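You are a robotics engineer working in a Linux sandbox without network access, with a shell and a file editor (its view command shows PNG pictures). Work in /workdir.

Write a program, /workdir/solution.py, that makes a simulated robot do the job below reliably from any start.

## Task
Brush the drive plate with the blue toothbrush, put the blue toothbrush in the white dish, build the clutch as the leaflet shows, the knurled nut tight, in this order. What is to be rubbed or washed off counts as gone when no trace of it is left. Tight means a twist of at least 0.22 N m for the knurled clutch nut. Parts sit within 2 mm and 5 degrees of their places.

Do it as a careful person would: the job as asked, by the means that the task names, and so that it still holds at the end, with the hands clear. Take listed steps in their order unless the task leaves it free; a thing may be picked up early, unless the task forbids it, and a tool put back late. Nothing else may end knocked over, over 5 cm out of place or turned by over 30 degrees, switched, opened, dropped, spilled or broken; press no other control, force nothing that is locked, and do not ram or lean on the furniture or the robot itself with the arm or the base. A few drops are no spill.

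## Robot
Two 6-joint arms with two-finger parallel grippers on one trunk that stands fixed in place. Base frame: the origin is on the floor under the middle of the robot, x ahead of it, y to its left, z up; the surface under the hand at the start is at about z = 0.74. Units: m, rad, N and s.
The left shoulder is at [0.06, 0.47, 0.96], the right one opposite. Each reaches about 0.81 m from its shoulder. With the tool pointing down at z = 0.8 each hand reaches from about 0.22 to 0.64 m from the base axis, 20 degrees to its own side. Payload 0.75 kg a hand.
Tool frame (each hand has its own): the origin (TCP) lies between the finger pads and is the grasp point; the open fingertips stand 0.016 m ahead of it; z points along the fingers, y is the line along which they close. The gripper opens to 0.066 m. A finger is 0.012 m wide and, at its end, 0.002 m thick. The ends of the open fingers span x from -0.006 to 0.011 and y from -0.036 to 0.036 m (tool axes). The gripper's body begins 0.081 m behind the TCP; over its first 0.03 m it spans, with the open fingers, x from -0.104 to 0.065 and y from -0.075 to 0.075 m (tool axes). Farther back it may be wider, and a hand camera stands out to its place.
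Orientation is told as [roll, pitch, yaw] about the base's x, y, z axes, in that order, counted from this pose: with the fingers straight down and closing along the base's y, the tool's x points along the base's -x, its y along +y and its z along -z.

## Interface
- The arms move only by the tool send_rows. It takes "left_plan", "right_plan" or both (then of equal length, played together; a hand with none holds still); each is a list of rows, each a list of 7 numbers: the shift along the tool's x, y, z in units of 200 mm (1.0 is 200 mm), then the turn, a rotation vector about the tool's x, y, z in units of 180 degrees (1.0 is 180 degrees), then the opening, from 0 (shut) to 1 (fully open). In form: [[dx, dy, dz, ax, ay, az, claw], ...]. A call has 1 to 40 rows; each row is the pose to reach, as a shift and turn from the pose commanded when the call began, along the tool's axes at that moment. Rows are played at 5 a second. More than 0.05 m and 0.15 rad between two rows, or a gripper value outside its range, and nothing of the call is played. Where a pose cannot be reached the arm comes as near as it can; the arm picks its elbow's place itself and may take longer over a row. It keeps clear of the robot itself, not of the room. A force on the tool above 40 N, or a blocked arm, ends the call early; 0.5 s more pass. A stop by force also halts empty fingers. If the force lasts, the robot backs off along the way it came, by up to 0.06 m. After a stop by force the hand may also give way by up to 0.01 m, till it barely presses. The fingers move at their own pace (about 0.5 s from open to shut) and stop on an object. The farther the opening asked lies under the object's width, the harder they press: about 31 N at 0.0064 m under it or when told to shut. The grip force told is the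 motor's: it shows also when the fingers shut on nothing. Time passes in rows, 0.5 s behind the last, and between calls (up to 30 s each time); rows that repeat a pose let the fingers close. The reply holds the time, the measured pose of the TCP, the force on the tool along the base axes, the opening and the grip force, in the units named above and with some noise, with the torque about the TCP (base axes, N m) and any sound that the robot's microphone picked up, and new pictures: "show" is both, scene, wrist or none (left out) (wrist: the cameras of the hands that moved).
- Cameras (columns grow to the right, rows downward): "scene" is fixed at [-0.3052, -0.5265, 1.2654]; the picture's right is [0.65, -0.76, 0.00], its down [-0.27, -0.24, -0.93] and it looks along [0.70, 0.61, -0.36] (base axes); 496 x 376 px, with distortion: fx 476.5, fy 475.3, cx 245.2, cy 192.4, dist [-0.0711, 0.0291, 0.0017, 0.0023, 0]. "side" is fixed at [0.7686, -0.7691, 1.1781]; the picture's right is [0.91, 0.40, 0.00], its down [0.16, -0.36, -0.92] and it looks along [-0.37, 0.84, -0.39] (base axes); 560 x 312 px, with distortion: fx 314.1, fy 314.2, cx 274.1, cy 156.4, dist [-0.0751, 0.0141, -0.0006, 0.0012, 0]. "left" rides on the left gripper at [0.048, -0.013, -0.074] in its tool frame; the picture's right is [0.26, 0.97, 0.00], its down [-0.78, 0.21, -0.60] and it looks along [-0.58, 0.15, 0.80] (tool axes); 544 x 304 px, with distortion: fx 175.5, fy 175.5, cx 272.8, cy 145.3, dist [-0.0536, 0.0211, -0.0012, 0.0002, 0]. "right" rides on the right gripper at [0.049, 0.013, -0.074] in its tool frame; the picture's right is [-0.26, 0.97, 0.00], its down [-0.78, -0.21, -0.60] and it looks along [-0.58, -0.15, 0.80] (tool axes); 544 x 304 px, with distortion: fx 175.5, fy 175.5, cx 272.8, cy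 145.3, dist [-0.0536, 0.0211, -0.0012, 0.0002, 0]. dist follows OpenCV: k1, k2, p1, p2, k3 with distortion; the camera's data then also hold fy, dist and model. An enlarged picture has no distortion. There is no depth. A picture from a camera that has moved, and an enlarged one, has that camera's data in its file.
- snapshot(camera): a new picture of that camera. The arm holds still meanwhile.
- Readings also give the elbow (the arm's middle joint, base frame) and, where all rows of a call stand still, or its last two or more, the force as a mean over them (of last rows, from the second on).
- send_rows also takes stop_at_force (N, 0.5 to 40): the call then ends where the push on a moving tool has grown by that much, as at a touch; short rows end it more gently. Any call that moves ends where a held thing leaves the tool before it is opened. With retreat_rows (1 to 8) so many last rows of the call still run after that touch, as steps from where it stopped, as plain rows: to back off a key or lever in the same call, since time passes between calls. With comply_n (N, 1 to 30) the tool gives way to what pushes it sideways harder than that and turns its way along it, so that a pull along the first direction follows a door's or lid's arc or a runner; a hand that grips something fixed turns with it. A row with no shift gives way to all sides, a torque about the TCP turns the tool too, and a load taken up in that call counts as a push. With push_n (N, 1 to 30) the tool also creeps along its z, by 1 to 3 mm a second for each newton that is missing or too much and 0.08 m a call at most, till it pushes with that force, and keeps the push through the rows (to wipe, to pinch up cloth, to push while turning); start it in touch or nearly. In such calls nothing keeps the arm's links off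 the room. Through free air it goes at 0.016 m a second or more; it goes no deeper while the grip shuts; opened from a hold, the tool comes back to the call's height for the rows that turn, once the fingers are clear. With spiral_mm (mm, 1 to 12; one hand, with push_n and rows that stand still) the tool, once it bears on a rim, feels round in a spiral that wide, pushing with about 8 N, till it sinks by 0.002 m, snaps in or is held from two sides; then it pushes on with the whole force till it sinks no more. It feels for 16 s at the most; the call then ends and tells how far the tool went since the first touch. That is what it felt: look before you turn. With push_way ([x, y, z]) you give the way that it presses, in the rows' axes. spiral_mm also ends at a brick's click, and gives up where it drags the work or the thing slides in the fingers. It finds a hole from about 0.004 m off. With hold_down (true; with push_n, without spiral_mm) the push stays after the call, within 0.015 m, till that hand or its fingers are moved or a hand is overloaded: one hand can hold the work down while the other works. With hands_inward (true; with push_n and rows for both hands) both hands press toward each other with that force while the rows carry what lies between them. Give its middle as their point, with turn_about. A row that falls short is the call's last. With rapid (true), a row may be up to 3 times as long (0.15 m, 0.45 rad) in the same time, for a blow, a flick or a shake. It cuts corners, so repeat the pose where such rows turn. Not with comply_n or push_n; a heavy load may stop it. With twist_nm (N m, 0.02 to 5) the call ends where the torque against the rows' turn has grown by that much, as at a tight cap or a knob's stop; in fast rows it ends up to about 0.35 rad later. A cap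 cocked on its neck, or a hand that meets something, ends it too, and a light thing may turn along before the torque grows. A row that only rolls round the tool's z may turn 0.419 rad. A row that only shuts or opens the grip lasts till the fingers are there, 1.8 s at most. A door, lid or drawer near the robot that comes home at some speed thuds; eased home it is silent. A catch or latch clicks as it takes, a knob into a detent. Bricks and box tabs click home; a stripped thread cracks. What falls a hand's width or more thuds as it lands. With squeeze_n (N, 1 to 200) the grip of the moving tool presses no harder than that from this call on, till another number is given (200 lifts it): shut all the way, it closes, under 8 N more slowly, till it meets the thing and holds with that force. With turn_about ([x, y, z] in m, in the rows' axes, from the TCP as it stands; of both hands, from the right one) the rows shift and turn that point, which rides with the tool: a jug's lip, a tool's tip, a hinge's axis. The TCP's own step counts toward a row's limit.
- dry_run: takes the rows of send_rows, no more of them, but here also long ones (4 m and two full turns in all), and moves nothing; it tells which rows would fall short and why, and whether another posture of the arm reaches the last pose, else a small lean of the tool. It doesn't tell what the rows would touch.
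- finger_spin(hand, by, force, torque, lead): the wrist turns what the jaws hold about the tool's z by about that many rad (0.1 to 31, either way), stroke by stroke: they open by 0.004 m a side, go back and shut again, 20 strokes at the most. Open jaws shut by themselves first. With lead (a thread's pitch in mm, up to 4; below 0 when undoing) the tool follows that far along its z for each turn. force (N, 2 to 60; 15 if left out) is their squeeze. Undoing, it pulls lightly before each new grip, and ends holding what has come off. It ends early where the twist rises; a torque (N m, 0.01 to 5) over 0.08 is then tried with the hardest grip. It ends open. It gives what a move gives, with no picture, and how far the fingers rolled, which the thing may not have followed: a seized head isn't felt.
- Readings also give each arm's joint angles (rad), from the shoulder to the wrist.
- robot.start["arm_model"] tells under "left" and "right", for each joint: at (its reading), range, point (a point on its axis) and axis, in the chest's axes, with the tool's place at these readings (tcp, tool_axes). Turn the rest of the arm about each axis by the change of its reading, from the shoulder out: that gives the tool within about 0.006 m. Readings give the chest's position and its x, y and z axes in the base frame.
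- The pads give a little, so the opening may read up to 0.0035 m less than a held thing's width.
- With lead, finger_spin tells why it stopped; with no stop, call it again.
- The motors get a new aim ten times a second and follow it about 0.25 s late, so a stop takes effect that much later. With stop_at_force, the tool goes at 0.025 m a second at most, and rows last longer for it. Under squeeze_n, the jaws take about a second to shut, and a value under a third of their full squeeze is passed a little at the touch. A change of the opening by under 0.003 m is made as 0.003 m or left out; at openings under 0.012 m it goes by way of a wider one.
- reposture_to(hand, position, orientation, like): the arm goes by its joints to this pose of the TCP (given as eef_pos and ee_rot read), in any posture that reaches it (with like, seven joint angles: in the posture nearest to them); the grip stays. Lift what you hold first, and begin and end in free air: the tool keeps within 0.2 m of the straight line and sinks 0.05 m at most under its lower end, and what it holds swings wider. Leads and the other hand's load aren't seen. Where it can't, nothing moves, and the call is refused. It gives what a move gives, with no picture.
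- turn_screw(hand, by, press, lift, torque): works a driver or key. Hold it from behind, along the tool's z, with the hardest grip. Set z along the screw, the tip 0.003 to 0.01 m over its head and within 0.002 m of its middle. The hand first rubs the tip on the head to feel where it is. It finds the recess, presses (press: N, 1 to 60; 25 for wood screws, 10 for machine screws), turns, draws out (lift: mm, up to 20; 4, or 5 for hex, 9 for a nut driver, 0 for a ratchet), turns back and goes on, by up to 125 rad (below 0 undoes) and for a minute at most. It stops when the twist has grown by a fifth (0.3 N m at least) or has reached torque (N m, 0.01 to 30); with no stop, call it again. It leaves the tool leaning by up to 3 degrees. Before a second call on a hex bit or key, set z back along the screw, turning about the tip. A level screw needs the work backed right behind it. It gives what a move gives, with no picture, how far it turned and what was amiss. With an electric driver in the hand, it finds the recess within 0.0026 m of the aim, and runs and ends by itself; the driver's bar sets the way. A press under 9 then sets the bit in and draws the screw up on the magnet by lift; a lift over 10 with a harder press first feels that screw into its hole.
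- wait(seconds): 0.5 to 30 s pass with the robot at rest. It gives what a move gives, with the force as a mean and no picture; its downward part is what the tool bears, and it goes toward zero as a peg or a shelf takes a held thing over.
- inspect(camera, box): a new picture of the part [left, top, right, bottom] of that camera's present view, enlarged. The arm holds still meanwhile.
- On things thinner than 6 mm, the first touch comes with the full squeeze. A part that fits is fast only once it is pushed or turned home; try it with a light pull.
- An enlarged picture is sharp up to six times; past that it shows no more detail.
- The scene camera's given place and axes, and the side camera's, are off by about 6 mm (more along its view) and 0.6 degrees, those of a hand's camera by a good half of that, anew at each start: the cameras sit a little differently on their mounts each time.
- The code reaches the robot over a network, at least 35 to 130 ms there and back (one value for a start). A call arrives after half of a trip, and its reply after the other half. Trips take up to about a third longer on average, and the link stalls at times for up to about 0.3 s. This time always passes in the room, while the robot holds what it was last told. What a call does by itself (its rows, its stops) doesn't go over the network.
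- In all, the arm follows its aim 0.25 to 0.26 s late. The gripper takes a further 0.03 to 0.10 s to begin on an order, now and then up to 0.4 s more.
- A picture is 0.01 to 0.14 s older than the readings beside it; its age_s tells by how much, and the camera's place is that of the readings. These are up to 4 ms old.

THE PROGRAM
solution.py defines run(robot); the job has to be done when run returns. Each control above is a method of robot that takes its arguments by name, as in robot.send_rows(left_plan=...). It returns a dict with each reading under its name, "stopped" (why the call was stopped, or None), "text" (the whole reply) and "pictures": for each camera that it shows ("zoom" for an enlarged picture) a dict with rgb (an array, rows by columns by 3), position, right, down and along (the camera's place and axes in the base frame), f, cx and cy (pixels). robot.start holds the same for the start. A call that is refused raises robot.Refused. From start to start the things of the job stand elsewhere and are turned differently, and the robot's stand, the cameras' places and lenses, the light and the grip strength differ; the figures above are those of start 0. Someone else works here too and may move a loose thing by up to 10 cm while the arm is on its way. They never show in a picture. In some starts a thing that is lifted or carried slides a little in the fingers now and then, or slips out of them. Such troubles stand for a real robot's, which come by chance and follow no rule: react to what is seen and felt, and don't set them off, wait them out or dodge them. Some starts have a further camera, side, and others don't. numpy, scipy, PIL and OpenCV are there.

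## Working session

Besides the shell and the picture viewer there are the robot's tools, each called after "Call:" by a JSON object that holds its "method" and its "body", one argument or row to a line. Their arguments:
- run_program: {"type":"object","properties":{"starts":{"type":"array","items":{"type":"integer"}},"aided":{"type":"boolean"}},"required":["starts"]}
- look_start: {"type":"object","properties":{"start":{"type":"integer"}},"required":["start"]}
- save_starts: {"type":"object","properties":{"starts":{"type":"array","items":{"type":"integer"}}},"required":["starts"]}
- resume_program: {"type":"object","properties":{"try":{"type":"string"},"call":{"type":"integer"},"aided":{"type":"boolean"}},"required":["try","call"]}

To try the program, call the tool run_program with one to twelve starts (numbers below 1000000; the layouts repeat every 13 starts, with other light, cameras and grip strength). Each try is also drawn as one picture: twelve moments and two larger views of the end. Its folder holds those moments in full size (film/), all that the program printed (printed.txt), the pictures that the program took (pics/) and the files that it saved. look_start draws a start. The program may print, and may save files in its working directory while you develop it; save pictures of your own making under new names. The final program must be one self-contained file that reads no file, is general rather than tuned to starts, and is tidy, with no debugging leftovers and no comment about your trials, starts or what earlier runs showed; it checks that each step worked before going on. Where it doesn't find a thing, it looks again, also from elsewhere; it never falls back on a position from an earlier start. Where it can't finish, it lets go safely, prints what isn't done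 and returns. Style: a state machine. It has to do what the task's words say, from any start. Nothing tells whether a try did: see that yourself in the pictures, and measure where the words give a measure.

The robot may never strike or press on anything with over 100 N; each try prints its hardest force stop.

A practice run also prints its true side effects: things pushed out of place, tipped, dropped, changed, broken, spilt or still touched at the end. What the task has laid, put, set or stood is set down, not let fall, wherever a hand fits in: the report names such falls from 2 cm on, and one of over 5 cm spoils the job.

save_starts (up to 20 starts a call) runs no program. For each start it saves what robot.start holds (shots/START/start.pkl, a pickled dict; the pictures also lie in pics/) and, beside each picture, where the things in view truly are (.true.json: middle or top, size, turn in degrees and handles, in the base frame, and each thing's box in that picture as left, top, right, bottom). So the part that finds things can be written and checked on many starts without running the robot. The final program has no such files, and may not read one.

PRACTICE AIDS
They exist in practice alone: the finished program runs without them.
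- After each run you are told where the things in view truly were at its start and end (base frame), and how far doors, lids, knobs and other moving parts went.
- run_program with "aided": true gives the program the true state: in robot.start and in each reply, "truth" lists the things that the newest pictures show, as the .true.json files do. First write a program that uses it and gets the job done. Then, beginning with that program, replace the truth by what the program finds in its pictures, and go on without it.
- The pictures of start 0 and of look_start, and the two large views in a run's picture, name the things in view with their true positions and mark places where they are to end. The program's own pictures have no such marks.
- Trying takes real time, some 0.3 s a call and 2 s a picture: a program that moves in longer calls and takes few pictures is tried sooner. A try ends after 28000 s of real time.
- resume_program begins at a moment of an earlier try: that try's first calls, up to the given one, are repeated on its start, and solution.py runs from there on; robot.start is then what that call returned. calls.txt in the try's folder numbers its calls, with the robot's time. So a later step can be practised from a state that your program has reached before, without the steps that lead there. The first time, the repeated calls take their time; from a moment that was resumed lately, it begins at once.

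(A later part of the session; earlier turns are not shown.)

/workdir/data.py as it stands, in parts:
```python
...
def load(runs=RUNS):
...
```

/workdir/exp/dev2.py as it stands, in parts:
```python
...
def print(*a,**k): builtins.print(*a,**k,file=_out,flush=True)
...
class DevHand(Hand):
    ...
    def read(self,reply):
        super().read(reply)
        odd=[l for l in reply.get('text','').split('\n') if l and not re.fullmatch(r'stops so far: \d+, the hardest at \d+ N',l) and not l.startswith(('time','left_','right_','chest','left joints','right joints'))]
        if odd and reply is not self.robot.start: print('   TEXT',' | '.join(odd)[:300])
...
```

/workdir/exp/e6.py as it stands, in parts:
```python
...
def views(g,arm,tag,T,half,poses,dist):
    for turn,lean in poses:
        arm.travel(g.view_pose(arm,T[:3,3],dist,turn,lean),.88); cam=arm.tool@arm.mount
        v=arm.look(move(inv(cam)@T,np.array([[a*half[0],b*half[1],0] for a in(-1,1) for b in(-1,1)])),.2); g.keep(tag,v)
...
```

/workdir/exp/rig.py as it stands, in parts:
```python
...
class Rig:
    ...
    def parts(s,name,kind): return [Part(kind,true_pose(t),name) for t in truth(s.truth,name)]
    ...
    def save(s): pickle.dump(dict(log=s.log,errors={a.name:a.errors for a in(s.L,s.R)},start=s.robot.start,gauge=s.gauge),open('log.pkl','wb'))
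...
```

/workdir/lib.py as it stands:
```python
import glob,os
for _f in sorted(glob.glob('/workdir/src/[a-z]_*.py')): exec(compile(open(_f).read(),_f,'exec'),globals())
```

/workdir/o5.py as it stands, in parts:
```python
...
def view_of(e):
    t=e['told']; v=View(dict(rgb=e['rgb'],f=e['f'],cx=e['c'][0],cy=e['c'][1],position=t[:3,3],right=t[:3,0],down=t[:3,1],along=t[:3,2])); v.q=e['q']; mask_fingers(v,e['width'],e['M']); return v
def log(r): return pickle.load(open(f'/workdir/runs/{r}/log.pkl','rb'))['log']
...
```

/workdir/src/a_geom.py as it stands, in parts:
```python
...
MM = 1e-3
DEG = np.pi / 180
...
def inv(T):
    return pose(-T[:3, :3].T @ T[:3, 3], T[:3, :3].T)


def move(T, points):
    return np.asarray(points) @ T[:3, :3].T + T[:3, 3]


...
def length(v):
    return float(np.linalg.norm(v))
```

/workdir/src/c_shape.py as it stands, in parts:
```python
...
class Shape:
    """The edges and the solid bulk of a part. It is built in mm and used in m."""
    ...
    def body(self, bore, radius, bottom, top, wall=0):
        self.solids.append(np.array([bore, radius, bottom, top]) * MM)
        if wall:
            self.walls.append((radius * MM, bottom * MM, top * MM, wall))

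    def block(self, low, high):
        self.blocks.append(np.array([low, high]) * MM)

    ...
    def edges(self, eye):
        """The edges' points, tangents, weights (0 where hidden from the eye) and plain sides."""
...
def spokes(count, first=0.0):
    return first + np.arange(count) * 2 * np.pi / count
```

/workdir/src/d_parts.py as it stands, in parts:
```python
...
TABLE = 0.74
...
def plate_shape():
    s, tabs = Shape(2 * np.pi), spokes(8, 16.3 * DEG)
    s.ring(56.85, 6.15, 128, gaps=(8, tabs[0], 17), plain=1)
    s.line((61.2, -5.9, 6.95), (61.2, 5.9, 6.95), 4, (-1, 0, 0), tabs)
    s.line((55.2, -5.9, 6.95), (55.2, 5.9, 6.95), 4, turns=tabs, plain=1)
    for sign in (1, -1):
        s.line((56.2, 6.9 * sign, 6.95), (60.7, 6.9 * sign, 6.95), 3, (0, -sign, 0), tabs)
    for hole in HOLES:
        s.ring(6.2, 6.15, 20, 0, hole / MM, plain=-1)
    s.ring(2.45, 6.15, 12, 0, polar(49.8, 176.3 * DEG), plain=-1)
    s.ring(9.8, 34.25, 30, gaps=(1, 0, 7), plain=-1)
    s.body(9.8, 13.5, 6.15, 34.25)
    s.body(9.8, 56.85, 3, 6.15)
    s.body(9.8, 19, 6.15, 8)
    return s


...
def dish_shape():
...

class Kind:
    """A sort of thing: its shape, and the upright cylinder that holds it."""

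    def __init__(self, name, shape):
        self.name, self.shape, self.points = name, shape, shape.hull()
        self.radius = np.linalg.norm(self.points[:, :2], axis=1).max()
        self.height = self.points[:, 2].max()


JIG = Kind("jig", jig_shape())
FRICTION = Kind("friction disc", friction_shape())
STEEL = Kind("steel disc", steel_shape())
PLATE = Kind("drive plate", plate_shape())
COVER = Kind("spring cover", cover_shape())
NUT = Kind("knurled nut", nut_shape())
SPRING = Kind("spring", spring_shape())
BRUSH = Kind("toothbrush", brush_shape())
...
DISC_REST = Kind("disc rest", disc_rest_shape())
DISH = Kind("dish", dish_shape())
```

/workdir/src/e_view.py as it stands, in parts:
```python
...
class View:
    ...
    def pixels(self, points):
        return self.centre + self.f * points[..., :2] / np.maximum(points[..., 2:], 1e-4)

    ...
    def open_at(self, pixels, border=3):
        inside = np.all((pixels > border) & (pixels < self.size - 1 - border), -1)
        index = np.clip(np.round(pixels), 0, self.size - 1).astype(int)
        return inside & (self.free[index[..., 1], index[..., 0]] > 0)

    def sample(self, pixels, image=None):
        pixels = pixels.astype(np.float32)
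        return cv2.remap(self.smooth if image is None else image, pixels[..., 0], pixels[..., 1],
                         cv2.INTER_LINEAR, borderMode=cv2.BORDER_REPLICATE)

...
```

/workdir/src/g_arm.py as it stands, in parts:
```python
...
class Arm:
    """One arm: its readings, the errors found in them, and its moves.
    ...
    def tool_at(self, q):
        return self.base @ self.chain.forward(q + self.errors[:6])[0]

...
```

```bash
cd /workdir; cat > s1.py <<'E'
from o5 import *
for r in sys.argv[1:2]:
    E=[e for e in log(r) if e['tag']=='survey']
    ims=[cv2.resize(e['rgb'],(544,304),interpolation=cv2.INTER_AREA) for e in E]; print([(e['rgb'].shape,round(e['f'])) for e in E])
    cv2.imwrite('v/a.png',np.vstack([np.hstack(ims[i:i+3]) for i in range(0,15,3)])[:,:,::-1])
E
python3 s1.py 021_start0; grep -n "def survey" -A14 exp/e7.py | cut -c1-260
```

```text
[((307, 544, 3), 326), ((307, 544, 3), 314), ((307, 544, 3), 320), ((307, 544, 3), 328), ((307, 544, 3), 328), ((307, 544, 3), 328), ((307, 544, 3), 339), ((307, 544, 3), 327), ((307, 544, 3), 312), ((307, 544, 3), 328), ((307, 544, 3), 318), ((307, 544, 3), 320), ((307, 544, 3), 328), ((307, 544, 3), 327), ((307, 544, 3), 335)]
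9:    def survey(s):
10-        w=s.world; s.lay=layout_of(s.robot); w.things.append(Thing(JIG,flat(*JIGS[s.lay],TABLE))); L,R=s.left,s.right
11-        for k,n in NAMES.items():
12-            for t in truth(s.robot.start,n):
13-                T=true_pose(k,t); th=Thing(k,T,TABLE+REST*(k in WALL_GRIPS)); w.things.append(th)
14-                if k in WALL_GRIPS: th.rest=Thing(DISC_REST,flat(*T[:2,3],TABLE,yaw_of(T))); w.things.append(th.rest)
15-        R.claw=L.claw=1; R.park()
16-        for h,pts in((L,[(x,y) for y in(.56,.27,-.02) for x in((.33,.5,.67) if y!=.27 else (.67,.5,.33))]),(R,[(x,y) for y in(-.33,-.04) for x in((.33,.5,.67) if y<-.1 else (.67,.5,.33))])):
17-            for p in pts:
18-                p=np.r_[p,TABLE]
19-                if not h.view(p,.34,wrap(-h.bearing(p))*.8,.15): print('no view',p); continue
20-                if p[0]==.33 and abs(p[1])>.3: h.learn_mount()
21-                v=h.picture(p[None]+[[.11,.2,0],[.11,-.2,0],[-.11,.17,0],[-.11,-.17,0]]); h.keep('survey',v)
22-            base=w.one(JIG if h is L else PLATE)
23-            if h is R: s.refind(R,base)
```

View /workdir/v/a.png

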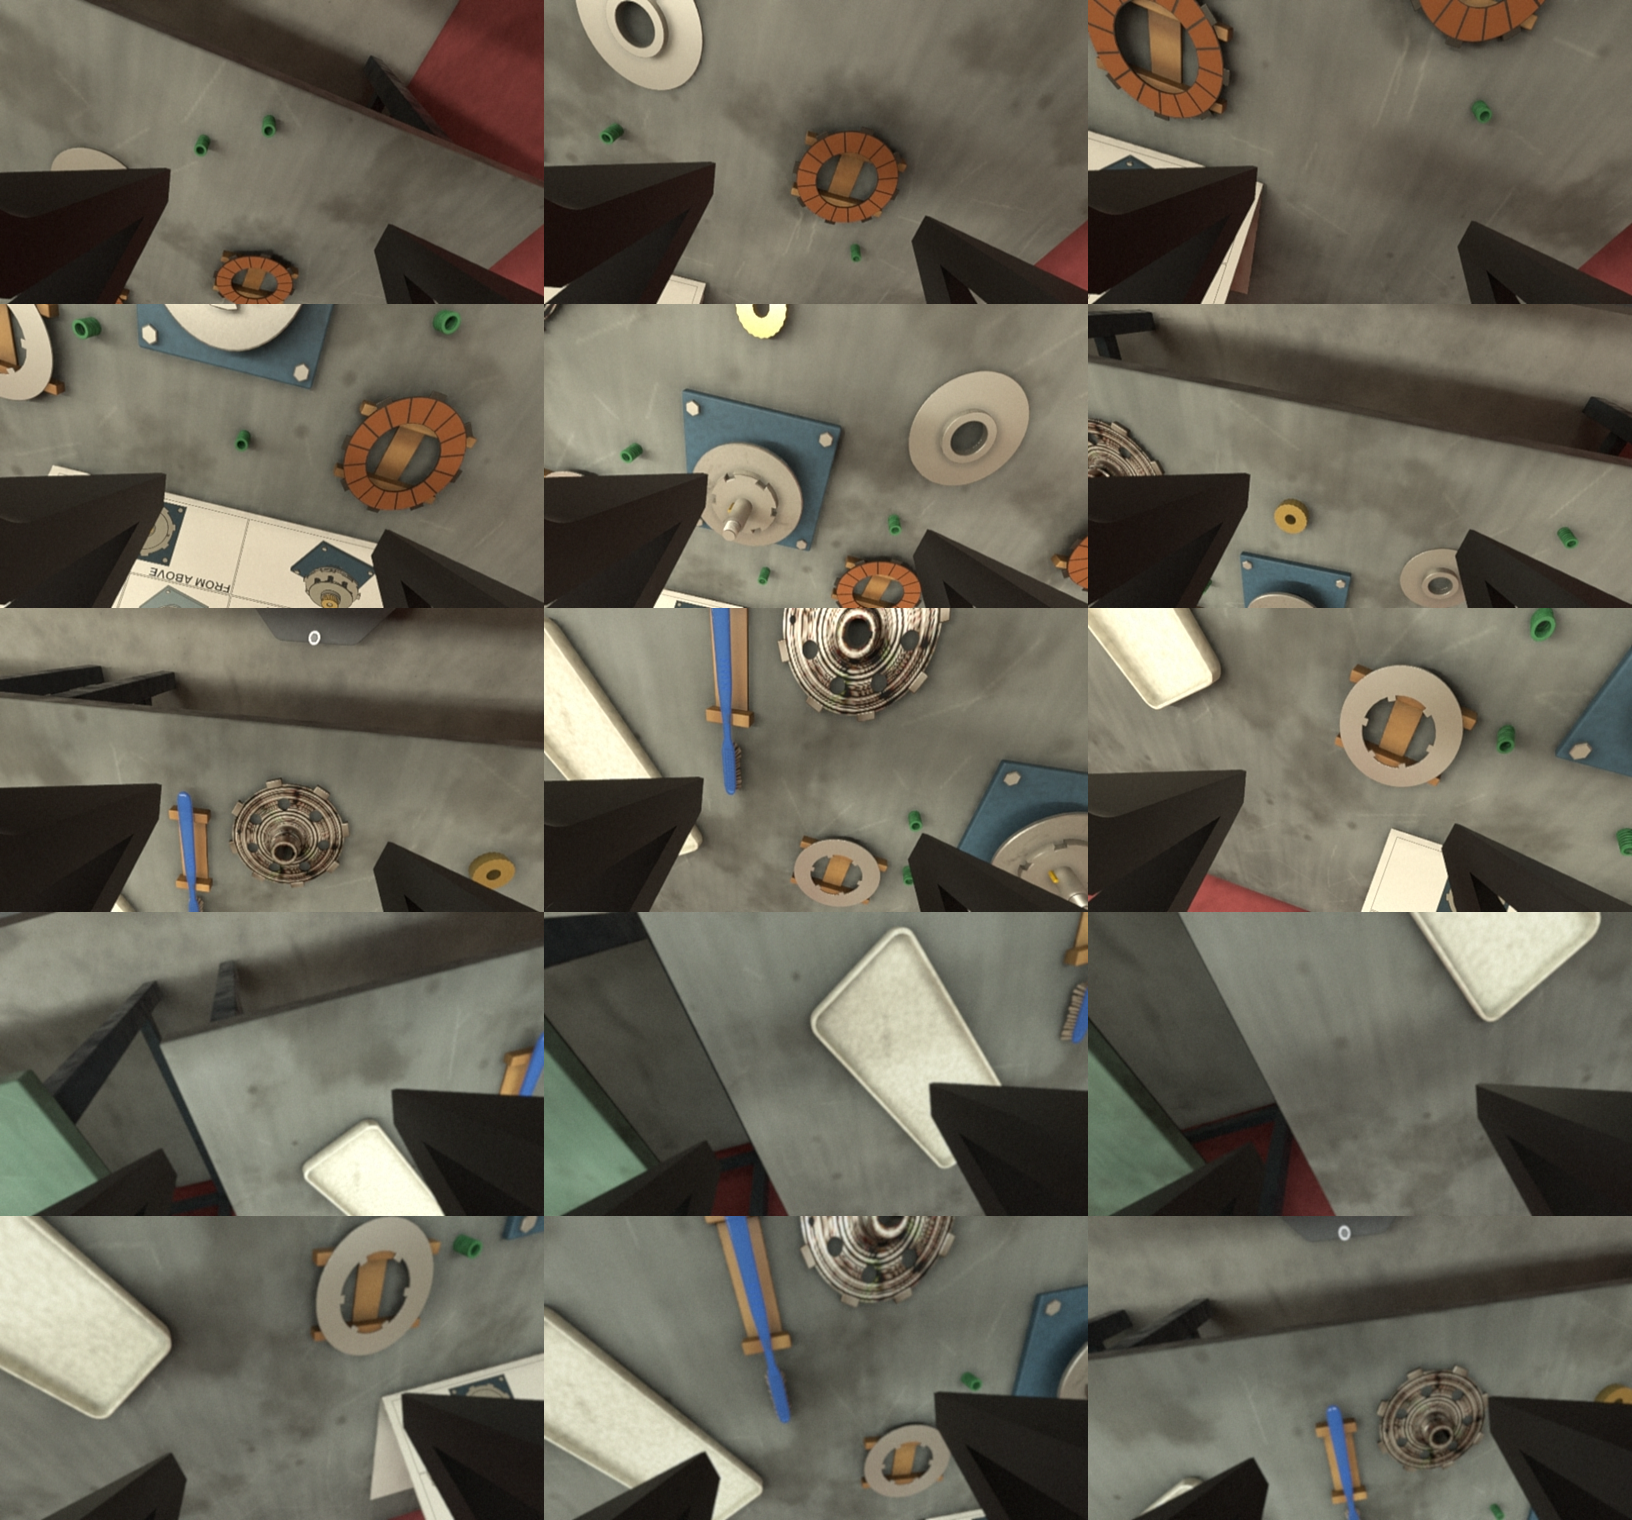

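```bash
cd /workdir; cat > s2.py <<'E'
from o5 import *
import time
def shots(r):
    D=pickle.load(open(f'runs/{r}/log.pkl','rb')); out=[]
    class Rb: start=D['start']
    arms={n:Arm(Rb,n) for n in('left','right')}
    for n in arms: arms[n].errors=D['errors'][n]
    for e in D['log']:
        if e['tag']=='survey': a=arms[e['hand']]; out.append((view_of(e),a.tool_at(e['q'])@a.mount))
    return D,out
if __name__=='__main__':
  ims=[]
  for r in sys.argv[1:]:
    D,S=shots(r); G=np.stack(np.meshgrid(np.arange(.15,.85,.0015),np.arange(-.55,.8,.0015),indexing='ij'),-1); tot=0; w=0; t=time.time()
    for v,c in S:
        P=move(inv(c),np.dstack([G,np.full(G.shape[:2],TABLE+.012)])); px=v.pixels(P); seen=v.open_at(px)&(P[...,2]>.05)
        im=np.log(v.sample(px,v.rgb).astype(np.float32)+6); im-=np.median(im[seen],0); ww=seen*(0.3/np.linalg.norm(P,axis=2))**4; tot=tot+im*ww[...,None]; w=w+ww
    print(time.time()-t); m=tot/(w[...,None]+1e-9); np.save(f'/tmp/chart_{r}.npy',m); ims.append((np.exp(m)*110*(w>0)[...,None])[::-1,::-1])
  cv2.imwrite('v/a.png',np.vstack([np.hstack(ims[:2]),np.hstack(ims[2:])])[:,:,::-1].clip(0,255).astype(np.uint8))
E
python3 s2.py 021_start0 021_start2 021_start7 021_start10
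```

```text
0.795907735824585
0.9155433177947998
0.7927608489990234
0.7760107517242432
```

View /workdir/v/a.png

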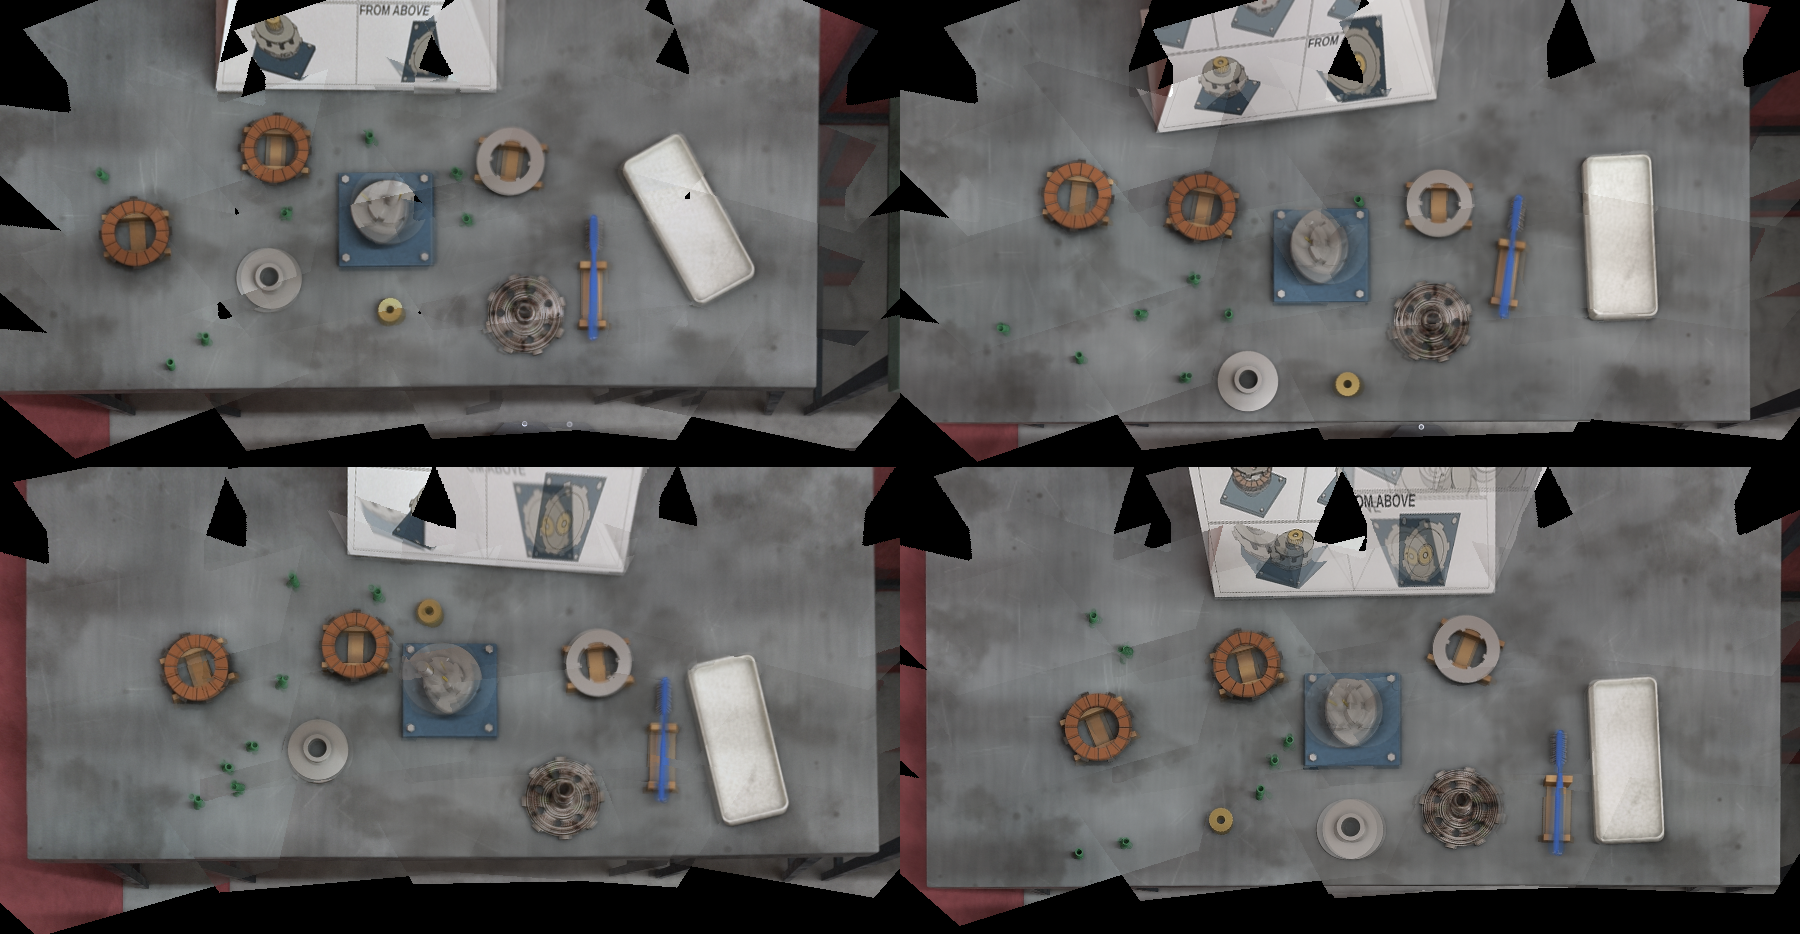

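```bash
cd /workdir
python3 - <<'E'
s=open('src/d_parts.py').read()
s=s.replace('''class Kind:
''','''def leaflet_shape():
    """The board, from the middle of its lower edge."""
    s = Shape(2 * np.pi)
    s.block((0, -215, 0), (15, 215, 300))
    return s


class Kind:
''')
s=s.replace('''DISH = Kind("dish", dish_shape())
''','''DISH = Kind("dish", dish_shape())
LEAFLET = Kind("leaflet", leaflet_shape())
LEAFLET_LEAN = 25 * DEG
''')
s=s.replace("s.body(9.8, 13.5, 6.15, 34.25)","s.body(9.8, 14.2, 6.15, 34.25)")
open('src/d_parts.py','w').write(s)
E
cat > src/i_chart.py <<'E'


# ----------------------------------------------------------------------------- finding things

def ramp(value, low, high):
    return np.clip((value - low) / (high - low), 0, 1).astype(np.float32)


class Chart:
    """The table from above, put together from pictures as it looks at one height."""

    CELL = 1.5 * MM
    GRID = np.stack(np.meshgrid(np.arange(0.15, 0.88, CELL), np.arange(-0.55, 0.8, CELL), indexing="ij"), -1)

    def __init__(self, shots, height):
        ground = np.dstack([self.GRID, np.full(self.GRID.shape[:2], TABLE + height)])
        total, weight = 0.0, 0.0
        for view, camera in shots:
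            points = move(inv(camera), ground)
            pixels = view.pixels(points)
            seen = view.open_at(pixels) & (points[..., 2] > 0.05)
            colour = np.log(view.sample(pixels, view.rgb).astype(np.float32) + 6)
            share = seen * (0.3 / np.linalg.norm(points, axis=2)) ** 4
            total = total + (colour - np.median(colour[share > 0.2 * share.max()], 0)) * share[..., None]
            weight = weight + share
        image = (total / (weight[..., None] + 1e-9)).astype(np.float32)
        red, green, blue = np.moveaxis(image, 2, 0)
        self.white = ramp(image.min(2), 0.25, 0.45)
        self.slate = ramp(blue - red, 0.15, 0.4)
        self.blue = ramp(blue - green, 0.25, 0.5)
        self.green = ramp(green - np.maximum(red, blue), 0.1, 0.35)
        self.orange = ramp(red - blue, 0.35, 0.65)
        slope = (cv2.Sobel(image, cv2.CV_32F, 0, 1) + 1j * cv2.Sobel(image, cv2.CV_32F, 1, 0)) / 8
        whole = cv2.erode((weight > 0).astype(np.uint8), np.ones((3, 3)))
        self.edges = whole * np.sum(slope ** 2, 2) / (np.sum(np.abs(slope) ** 2, 2) + 0.05 ** 2)

    def window(self, reach):
        """The places round a cell, in mm and as complex numbers."""
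        ticks = np.arange(-int(reach * MM / self.CELL), int(reach * MM / self.CELL) + 1) * self.CELL / MM
        return ticks[:, None] + 1j * ticks

    @staticmethod
    def mean(layer, weights):
        return cv2.filter2D(layer.astype(np.float32), -1, weights.astype(np.float32), borderType=cv2.BORDER_CONSTANT)

    def rim(self, radius):
        """How much of a circle of this radius (mm) round each cell is an edge."""
        at = self.window(radius + 6)
        band = np.exp(-0.5 * ((np.abs(at) - radius) / 1.5) ** 2)
        band = band / band.sum() * np.exp(2j * np.angle(at))
        return self.mean(self.edges.real, band.real) + self.mean(self.edges.imag, band.imag)

    def ring(self, layer, inner, outer):
        radius = np.abs(self.window(outer))
        inside = (radius >= inner) & (radius <= outer)
        return self.mean(layer, inside / inside.sum())

    def box(self, layer, half, border, yaw):
        """By how much more a box shows of a colour than its border does."""
        at = self.window(np.hypot(*half) + 2 * border) * np.exp(-1j * yaw)
        beyond = np.maximum(np.abs(at.real) - half[0], np.abs(at.imag) - half[1])
        inside, round_it = beyond < 0, (beyond > 3) & (beyond < 3 + border)
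        return self.mean(layer, inside / inside.sum() - round_it / round_it.sum())

    def foot(self, yaw):
        """How well the lower edge of the white leaflet runs through each cell."""
        at = self.window(240) * np.exp(-1j * yaw)
        strip = (np.abs(at.real) < 12) & (np.abs(at.imag) < 210)
        return self.mean(self.white, 2 * strip * np.sign(at.real) / strip.sum())

    def likeness(self, kind, yaw):
        """How much each cell looks like the middle of such a thing, from 0 to 1."""
        if kind is JIG:
            return 1.5 * self.ring(self.slate, 50, 80) - 2 * self.ring(np.maximum(self.slate, self.white), 110, 130)
        if kind is PLATE:
            return self.rim(56.85) - self.rim(66).clip(0)
        if kind in (FRICTION, STEEL):
            lining = self.ring(self.orange, 34, 46)
            return ((self.rim(49.7) + self.rim(30.5)) / 2 - self.rim(40).clip(0)) * (
                lining if kind is FRICTION else 1 - lining)
        if kind is COVER:
            return (2 * self.rim(46.5) + self.rim(20.6) + self.rim(14.2)) / 4 - self.rim(35).clip(0)
        if kind is NUT:
            return (2 * self.rim(17.5) + self.rim(6.2)) / 3 - self.rim(26).clip(0)
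        if kind is SPRING:
            return self.ring(self.green, 0, 7) - 2 * self.ring(self.green, 18, 26)
        if kind is BRUSH:
            return self.box(self.blue, (93, 6), 9, yaw)
        return self.box(self.white, (116, 46), 15, yaw) if kind is DISH else self.foot(yaw)

    def candidates(self, kind):
        """The likely places of such things as (likeness, x, y, yaw), the likeliest first."""
        yaws = {BRUSH: np.arange(-90, 90, 4), DISH: np.arange(-90, 90, 6), LEAFLET: np.arange(-24, 25, 2)}
        yaws = np.array(yaws.get(kind, [0])) * DEG
        maps = np.array([self.likeness(kind, yaw) for yaw in yaws])
        best, found = maps.max(0), []
        while len(found) < 16 and best.max() > 0.1:
            cell = np.unravel_index(np.argmax(best), best.shape)
            found.append((float(best[cell]), *self.GRID[cell], yaws[np.argmax(maps[:, cell[0], cell[1]])]))
            best[np.linalg.norm(self.GRID - self.GRID[cell], axis=2) < kind.radius + 8 * MM] = 0
        return found
E
cat > s3.py <<'E'
from s2 import *
NAMES={FRICTION:'friction disc',STEEL:'steel disc',PLATE:'drive plate',COVER:'spring cover',NUT:'knurled clutch nut',SPRING:'clutch spring',BRUSH:'blue toothbrush',DISH:'brush dish',JIG:'',LEAFLET:''}
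for r in sys.argv[1:]:
    D,S=shots(r); print('==',r); lo,hi=Chart(S,.004),Chart(S,.016); tr=D['start']['truth']
    for k,n in NAMES.items():
        t=time.time(); C=(lo if k in(PLATE,COVER,LEAFLET) else hi).candidates(k); P=[np.array(x.get('centre',x.get('top'))[:2]) for x in tr if x['name']==n]
        print('%-14s %.1fs'%(k.name,time.time()-t),' '.join('%.2f(%d,%d%s)'%(c[0],c[1]*1e3,c[2]*1e3,',%d'%round(c[3]/DEG) if c[3] else '')+('*%d'%(d*1e3) if P and (d:=min(length(p-c[1:3]) for p in P))<.02 else '') for c in C[:len(P)+3]))
    D['errors']={n:np.r_[np.zeros(11),e[11:]] for n,e in D['errors'].items()}
    class Rb: start=D['start']
    a=Arm(Rb,'left'); a.errors=D['errors']['left']; S0=[(v,a.tool_at(v.q)@a.mount) for v,_ in S[:9]]
    print('raw jig',np.array(Chart(S0,.01).candidates(JIG)[:3]).round(2).tolist())
E
python3 s3.py 021_start0 021_start2 021_start7 021_start10
```

```text
== 021_start0
friction disc  0.1s 0.65(625,384)*2 0.62(499,594)*0 0.10(207,679)
steel disc     0.3s 0.71(606,33)*4 0.35(376,12) 0.33(528,217) 0.21(787,376)
drive plate    0.2s 0.44(612,40) 0.35(378,19)*10 0.34(502,603) 0.31(630,388)
spring cover   0.3s 0.66(433,394)*0 0.35(535,222) 0.33(378,10) 0.28(384,216)
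knurled nut    0.3s 0.37(579,280) 0.36(384,214)*2 0.36(580,163) 0.32(490,585)
spring         0.1s 0.87(531,369)*2 0.86(642,244)*3 0.85(586,645)*2 0.82(339,490)*3 0.80(301,541)*3 0.79(520,97)*3 0.78(589,114)*5 0.12(517,366)*11 0.10(577,634)*13
toothbrush     0.8s 0.78(432,-91,-2)*7 0.38(328,-88,-2) 0.31(535,-92,-2)
dish           0.5s 0.86(520,-233,30)*4 0.54(769,93,6) 0.44(777,262,48) 0.25(640,-164,30)
jig            0.1s 0.98(526,222) 0.24(411,223) 0.20(508,111)
leaflet        0.6s 0.73(723,264) 0.36(726,489,-2) 0.36(721,39,-2)
raw jig [[0.95, 0.53, 0.23, 0.0], [0.23, 0.42, 0.23, 0.0], [0.17, 0.52, 0.12, 0.0]]
== 021_start2
friction disc  0.1s 0.67(537,345)*2 0.63(555,532)*2
steel disc     0.3s 0.67(543,-10)*2 0.31(366,1) 0.30(730,310) 0.19(241,367)
drive plate    0.3s 0.36(558,538) 0.35(547,0) 0.34(540,354) 0.32(373,7)*5
spring cover   0.3s 0.68(280,276)*2 0.30(537,336) 0.30(561,529) 0.28(273,127)
knurled nut    0.3s 0.47(273,126)*3 0.39(379,441) 0.36(406,228) 0.35(408,108)
spring         0.1s 0.89(379,438)*2 0.88(357,643)*3 0.88(547,109)*3 0.87(430,357)*4 0.84(282,370)*4 0.83(312,529)*5 0.71(378,304)*2 0.11(376,424)*15
toothbrush     0.8s 0.77(463,-115,-6)*1 0.36(360,-103,-6) 0.31(565,-131,-10)
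dish           0.5s 0.88(495,-280)*0 0.60(799,46,12) 0.58(774,193,-18) 0.42(732,351,-12)
jig            0.1s 0.85(471,169) 0.17(459,63) 0.15(369,136)
leaflet        0.5s 0.79(681,204,8) 0.41(711,-17,8) 0.37(651,427,8)
raw jig [[0.77, 0.48, 0.18, 0.0], [0.15, 0.48, -0.06, 0.0], [0.14, 0.38, 0.19, 0.0]]
== 021_start7
friction disc  0.1s 0.65(580,265)*4 0.55(547,502)*4 0.10(205,661)
steel disc     0.3s 0.70(553,-98)*5 0.25(351,-38) 0.21(772,-31) 0.19(534,135)
drive plate    0.2s 0.41(558,-94) 0.39(549,508) 0.35(348,-40)*14 0.32(585,270)
spring cover   0.3s 0.64(429,324)*6 0.35(553,505) 0.33(634,159) 0.25(522,144)
knurled nut    0.3s 0.44(631,154)*6 0.40(456,64) 0.33(574,183) 0.32(571,259)
spring         0.1s 0.88(678,357)*6 0.88(528,375)*5 0.85(369,442)*5 0.85(430,420)*5 0.84(658,232)*4 0.84(346,501)*5 0.82(399,459)*6 0.14(360,432)*14 0.10(664,354)*19
toothbrush     0.8s 0.83(439,-196,-2)*3 0.38(336,-191,-2) 0.32(543,-197,-2)
dish           0.5s 0.86(439,-304,12)*8 0.58(792,-107,-12) 0.56(792,75,18) 0.49(762,231)
jig            0.1s 0.84(520,127) 0.29(412,115) 0.23(502,18)
leaflet        0.5s 0.93(711,66,-4) 0.43(727,292,-4) 0.43(696,-157,-4)
raw jig [[0.72, 0.51, 0.11, 0.0], [0.25, 0.4, 0.1, 0.0], [0.19, 0.48, -0.28, 0.0]]
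== 021_start10
friction disc  0.1s 0.61(552,279)*3 0.59(457,501)*1
steel disc     0.3s 0.66(574,-49)*4 0.24(336,-44) 0.23(481,129) 0.19(837,271)
drive plate    0.2s 0.44(580,-43) 0.34(463,507) 0.33(487,100) 0.30(555,283)
spring cover   0.3s 0.65(309,123)*2 0.26(321,321) 0.25(556,283) 0.22(465,507)
knurled nut    0.2s 0.57(318,316)*1 0.39(412,60) 0.36(412,181) 0.32(540,273)
spring         0.1s 0.87(622,510)*2 0.86(574,460)*1 0.85(436,217)*3 0.84(285,462)*1 0.82(408,238)*2 0.81(268,529)*1 0.80(360,259)*2 0.21(571,447)*12 0.13(346,262)*13
toothbrush     0.8s 0.83(360,-187,-2)*5 0.38(256,-184,-2) 0.33(463,-190,-2)
dish           0.5s 0.88(411,-287,6)*7 0.61(763,-49) 0.44(751,304,18) 0.41(691,129,-84)
jig            0.1s 0.77(475,124) 0.27(366,111) 0.22(459,12)
leaflet        0.5s 0.75(663,115,2) 0.40(669,-107,2) 0.36(657,339,2)
raw jig [[0.74, 0.47, 0.13, 0.0], [0.27, 0.36, 0.12, 0.0], [0.13, 0.45, 0.02, 0.0]]
```

```bash
cd /workdir; python3 - <<'E'
s=open('src/i_chart.py').read()
a=s.index("    def rim(self"); b=s.index("    def ring(self")
s=s[:a]+'''    def rim(self, radius):
        """How much of a circle of this radius (mm) round each cell is an edge, in its weaker parts."""
        at = self.window(radius + 6)
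        band, arcs = np.exp(-0.5 * ((np.abs(at) - radius) / 1.5) ** 2), []
        for way in spokes(6):
            arc = band * (np.cos(np.angle(at) - way) > 0.8)
            arc = arc / arc.sum() * np.exp(2j * np.angle(at))
            arcs.append(self.mean(self.edges.real, arc.real) + self.mean(self.edges.imag, arc.imag))
        return np.sort(arcs, 0)[:4].mean(0).clip(0)

'''+s[b:]
a=s.index("        if kind is PLATE:"); b=s.index("        if kind is SPRING:")
s=s[:a]+'''        if kind is PLATE:
            return 1.5 * (self.rim(56.85) - self.rim(66))
        if kind in (FRICTION, STEEL):
            lining = self.ring(self.orange, 34, 46)
            return (np.sqrt(self.rim(49.7) * self.rim(30.5)) - self.rim(40)) * (
                lining if kind is FRICTION else 1 - lining)
        if kind is COVER:
            return np.sqrt(self.rim(46.5) * (self.rim(20.6) + self.rim(14.2)) / 2) - self.rim(35)
        if kind is NUT:
            return np.sqrt(self.rim(17.5) * self.rim(6.2)) + 0.3 * self.ring(self.orange, 9, 15) - self.rim(26)
'''+s[b:]
open('src/i_chart.py','w').write(s)
E
python3 s3.py 021_start0 021_start2 021_start7 021_start10 | grep -v "^spring  \|tooth\|^dish\|jig\|leaflet"
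```

```text
== 021_start0
friction disc  0.6s 0.62(625,384)*2 0.56(499,594)*0
steel disc     0.6s 0.65(606,33)*4 0.34(376,12) 0.30(529,216) 0.20(423,400)
drive plate    0.6s 0.60(610,40) 0.60(627,394) 0.59(378,19)*10 0.56(499,603)
spring cover   0.8s 0.61(433,394)*0 0.38(376,10) 0.27(538,222) 0.25(631,385)
knurled nut    0.7s 0.64(384,214)*2 0.42(660,376) 0.42(534,604) 0.39(585,381)
== 021_start2
friction disc  0.6s 0.63(538,345)*1 0.58(555,532)*2
steel disc     0.6s 0.58(543,-10)*2 0.31(366,1) 0.16(466,156) 0.13(729,310)
drive plate    0.6s 0.58(373,9)*6 0.57(556,540) 0.53(540,352) 0.47(544,-1)
spring cover   0.8s 0.61(282,276)*1 0.28(375,3) 0.27(543,343) 0.21(549,-10)
knurled nut    0.7s 0.82(273,126)*3 0.45(571,333) 0.41(589,522) 0.37(502,357)
== 021_start7
friction disc  0.6s 0.61(580,265)*4 0.48(547,502)*4
steel disc     0.6s 0.63(553,-98)*5 0.22(351,-38) 0.21(771,-29) 0.17(537,132)
drive plate    0.6s 0.62(348,-40)*14 0.60(556,-92) 0.56(550,505) 0.47(585,270)
spring cover   0.8s 0.60(429,322)*4 0.25(555,505) 0.20(358,-43) 0.18(556,-97)
knurled nut    0.7s 0.84(631,154)*6 0.42(616,271) 0.41(571,261) 0.40(457,64)
== 021_start10
friction disc  0.6s 0.58(552,279)*3 0.53(457,501)*1
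steel disc     0.6s 0.66(574,-49)*4 0.24(337,-44) 0.19(484,109) 0.13(720,36)
drive plate    0.6s 0.59(580,-43) 0.57(333,-47)*6 0.52(463,505) 0.47(487,102)
spring cover   0.8s 0.60(309,123)*2 0.18(559,283) 0.18(474,141) 0.18(465,504)
knurled nut    0.7s 0.98(318,316)*1 0.43(493,510) 0.38(589,282) 0.38(517,276)
```

```bash
cd /workdir; python3 - <<'E'
s=open('src/i_chart.py').read()
a=s.index("    def rim(self"); b=s.index("    def ring(self")
s=s[:a]+'''    def rim(self, radius, width=1.5):
        """How much of a circle of this radius (mm) round each cell is an edge."""
        at = self.window(radius + 3 * width)
        band = np.exp(-0.5 * ((np.abs(at) - radius) / width) ** 2)
        band = band / band.sum() * np.exp(2j * np.angle(at))
        return (self.mean(self.edges.real, band.real) + self.mean(self.edges.imag, band.imag)).clip(0)

'''+s[b:]
s=s.replace("return 1.5 * (self.rim(56.85) - self.rim(66))","return np.maximum(self.rim(56.85) - self.rim(48), 1.5 * self.rim(40, 9) - self.rim(66))")
open('src/i_chart.py','w').write(s)
E
python3 s3.py 021_start0 021_start2 021_start7 021_start10 | grep -v "^spring  \|tooth\|^dish\|jig\|leaflet"
cat > s4.py <<'E'
from s2 import *
# clean plate, few views
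for r in('023_start2','023_start7','022_start2'):
    E=[e for e in log(r) if e['tag'] in('sight_drive plate','watch')]
    for sel in(E[-1:],E[-3:-2],E[-5:],E[:1]):
        S=[(view_of(e),e['cam']) for e in sel]; c=(sel[-1]['cam']@sel[-1]['Ts'][0])[:2,3]
        print(r,c*1e3,[(round(x[0],2),round(length(c-x[1:3])*1e3)) for x in Chart(S,.004).candidates(PLATE)[:3]])
E
python3 s4.py
```

```text
== 021_start0
friction disc  0.1s 0.65(625,384)*2 0.61(499,594)*0 0.10(207,679)
steel disc     0.2s 0.71(606,33)*4 0.35(376,12) 0.33(528,217) 0.21(786,376)
drive plate    0.3s 0.44(603,37) 0.39(511,598) 0.38(370,7)*5 0.37(541,211)
spring cover   0.2s 0.65(435,396)*1 0.31(534,220) 0.31(376,10) 0.27(508,586)
knurled nut    0.2s 0.53(384,214)*2 0.51(535,589) 0.50(661,390) 0.48(529,616)
== 021_start2
friction disc  0.1s 0.67(537,345)*2 0.62(555,532)*2
steel disc     0.2s 0.67(543,-10)*2 0.31(366,1) 0.28(729,310) 0.19(241,367)
drive plate    0.3s 0.48(484,154) 0.43(540,-5) 0.39(379,3)*8 0.36(553,532)
spring cover   0.2s 0.67(282,276)*1 0.30(537,336) 0.30(561,529) 0.25(474,162)
knurled nut    0.2s 0.74(273,126)*3 0.49(571,331) 0.46(589,522) 0.45(678,-491)
== 021_start7
friction disc  0.1s 0.65(580,265)*4 0.54(547,502)*4
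steel disc     0.2s 0.69(553,-98)*5 0.25(351,-38) 0.21(772,-31) 0.18(534,135)
drive plate    0.3s 0.51(555,-89) 0.43(570,283) 0.39(349,-53)*9 0.34(423,324)
spring cover   0.2s 0.64(429,324)*6 0.33(553,505) 0.24(522,144) 0.21(634,159)
knurled nut    0.2s 0.75(631,154)*6 0.50(616,271) 0.47(582,525) 0.46(606,298)
== 021_start10
friction disc  0.1s 0.61(552,279)*3 0.59(457,501)*1
steel disc     0.2s 0.65(574,-49)*4 0.24(336,-44) 0.22(481,129) 0.18(835,270)
drive plate    0.2s 0.40(349,-44)*12 0.40(571,-28) 0.39(304,124) 0.39(487,100)
spring cover   0.2s 0.64(309,123)*2 0.25(556,283) 0.22(465,507) 0.20(474,141)
knurled nut    0.2s 0.86(318,316)*1 0.52(493,510) 0.48(585,295) 0.44(519,262)
023_start2 [383.24 -13.56] [(0.38, 1), (0.17, 143), (0.15, 85)]
023_start2 [383.37 -13.54] [(0.46, 1), (0.18, 81), (0.14, 156)]
023_start2 [383.24 -13.56] [(0.49, 1), (0.26, 151), (0.23, 113)]
023_start2 [367.85   9.72] [(0.42, 9), (0.2, 96), (0.15, 151)]
023_start7 [349.3  -44.95] [(0.36, 0)]
023_start7 [349.17 -45.04] [(0.52, 1)]
023_start7 [349.3  -44.95] [(0.48, 2), (0.19, 183), (0.14, 209)]
023_start7 [347.67 -48.31] [(0.44, 7), (0.17, 193), (0.17, 104)]
022_start2 [353.36 -36.31] [(0.44, 1), (0.12, 118)]
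022_start2 [368.88   2.12] [(0.4, 7), (0.13, 166), (0.11, 102)]
022_start2 [353.36 -36.31] [(0.4, 49), (0.2, 28), (0.12, 185)]
022_start2 [367.81   9.71] [(0.41, 9), (0.2, 95), (0.14, 151)]
```

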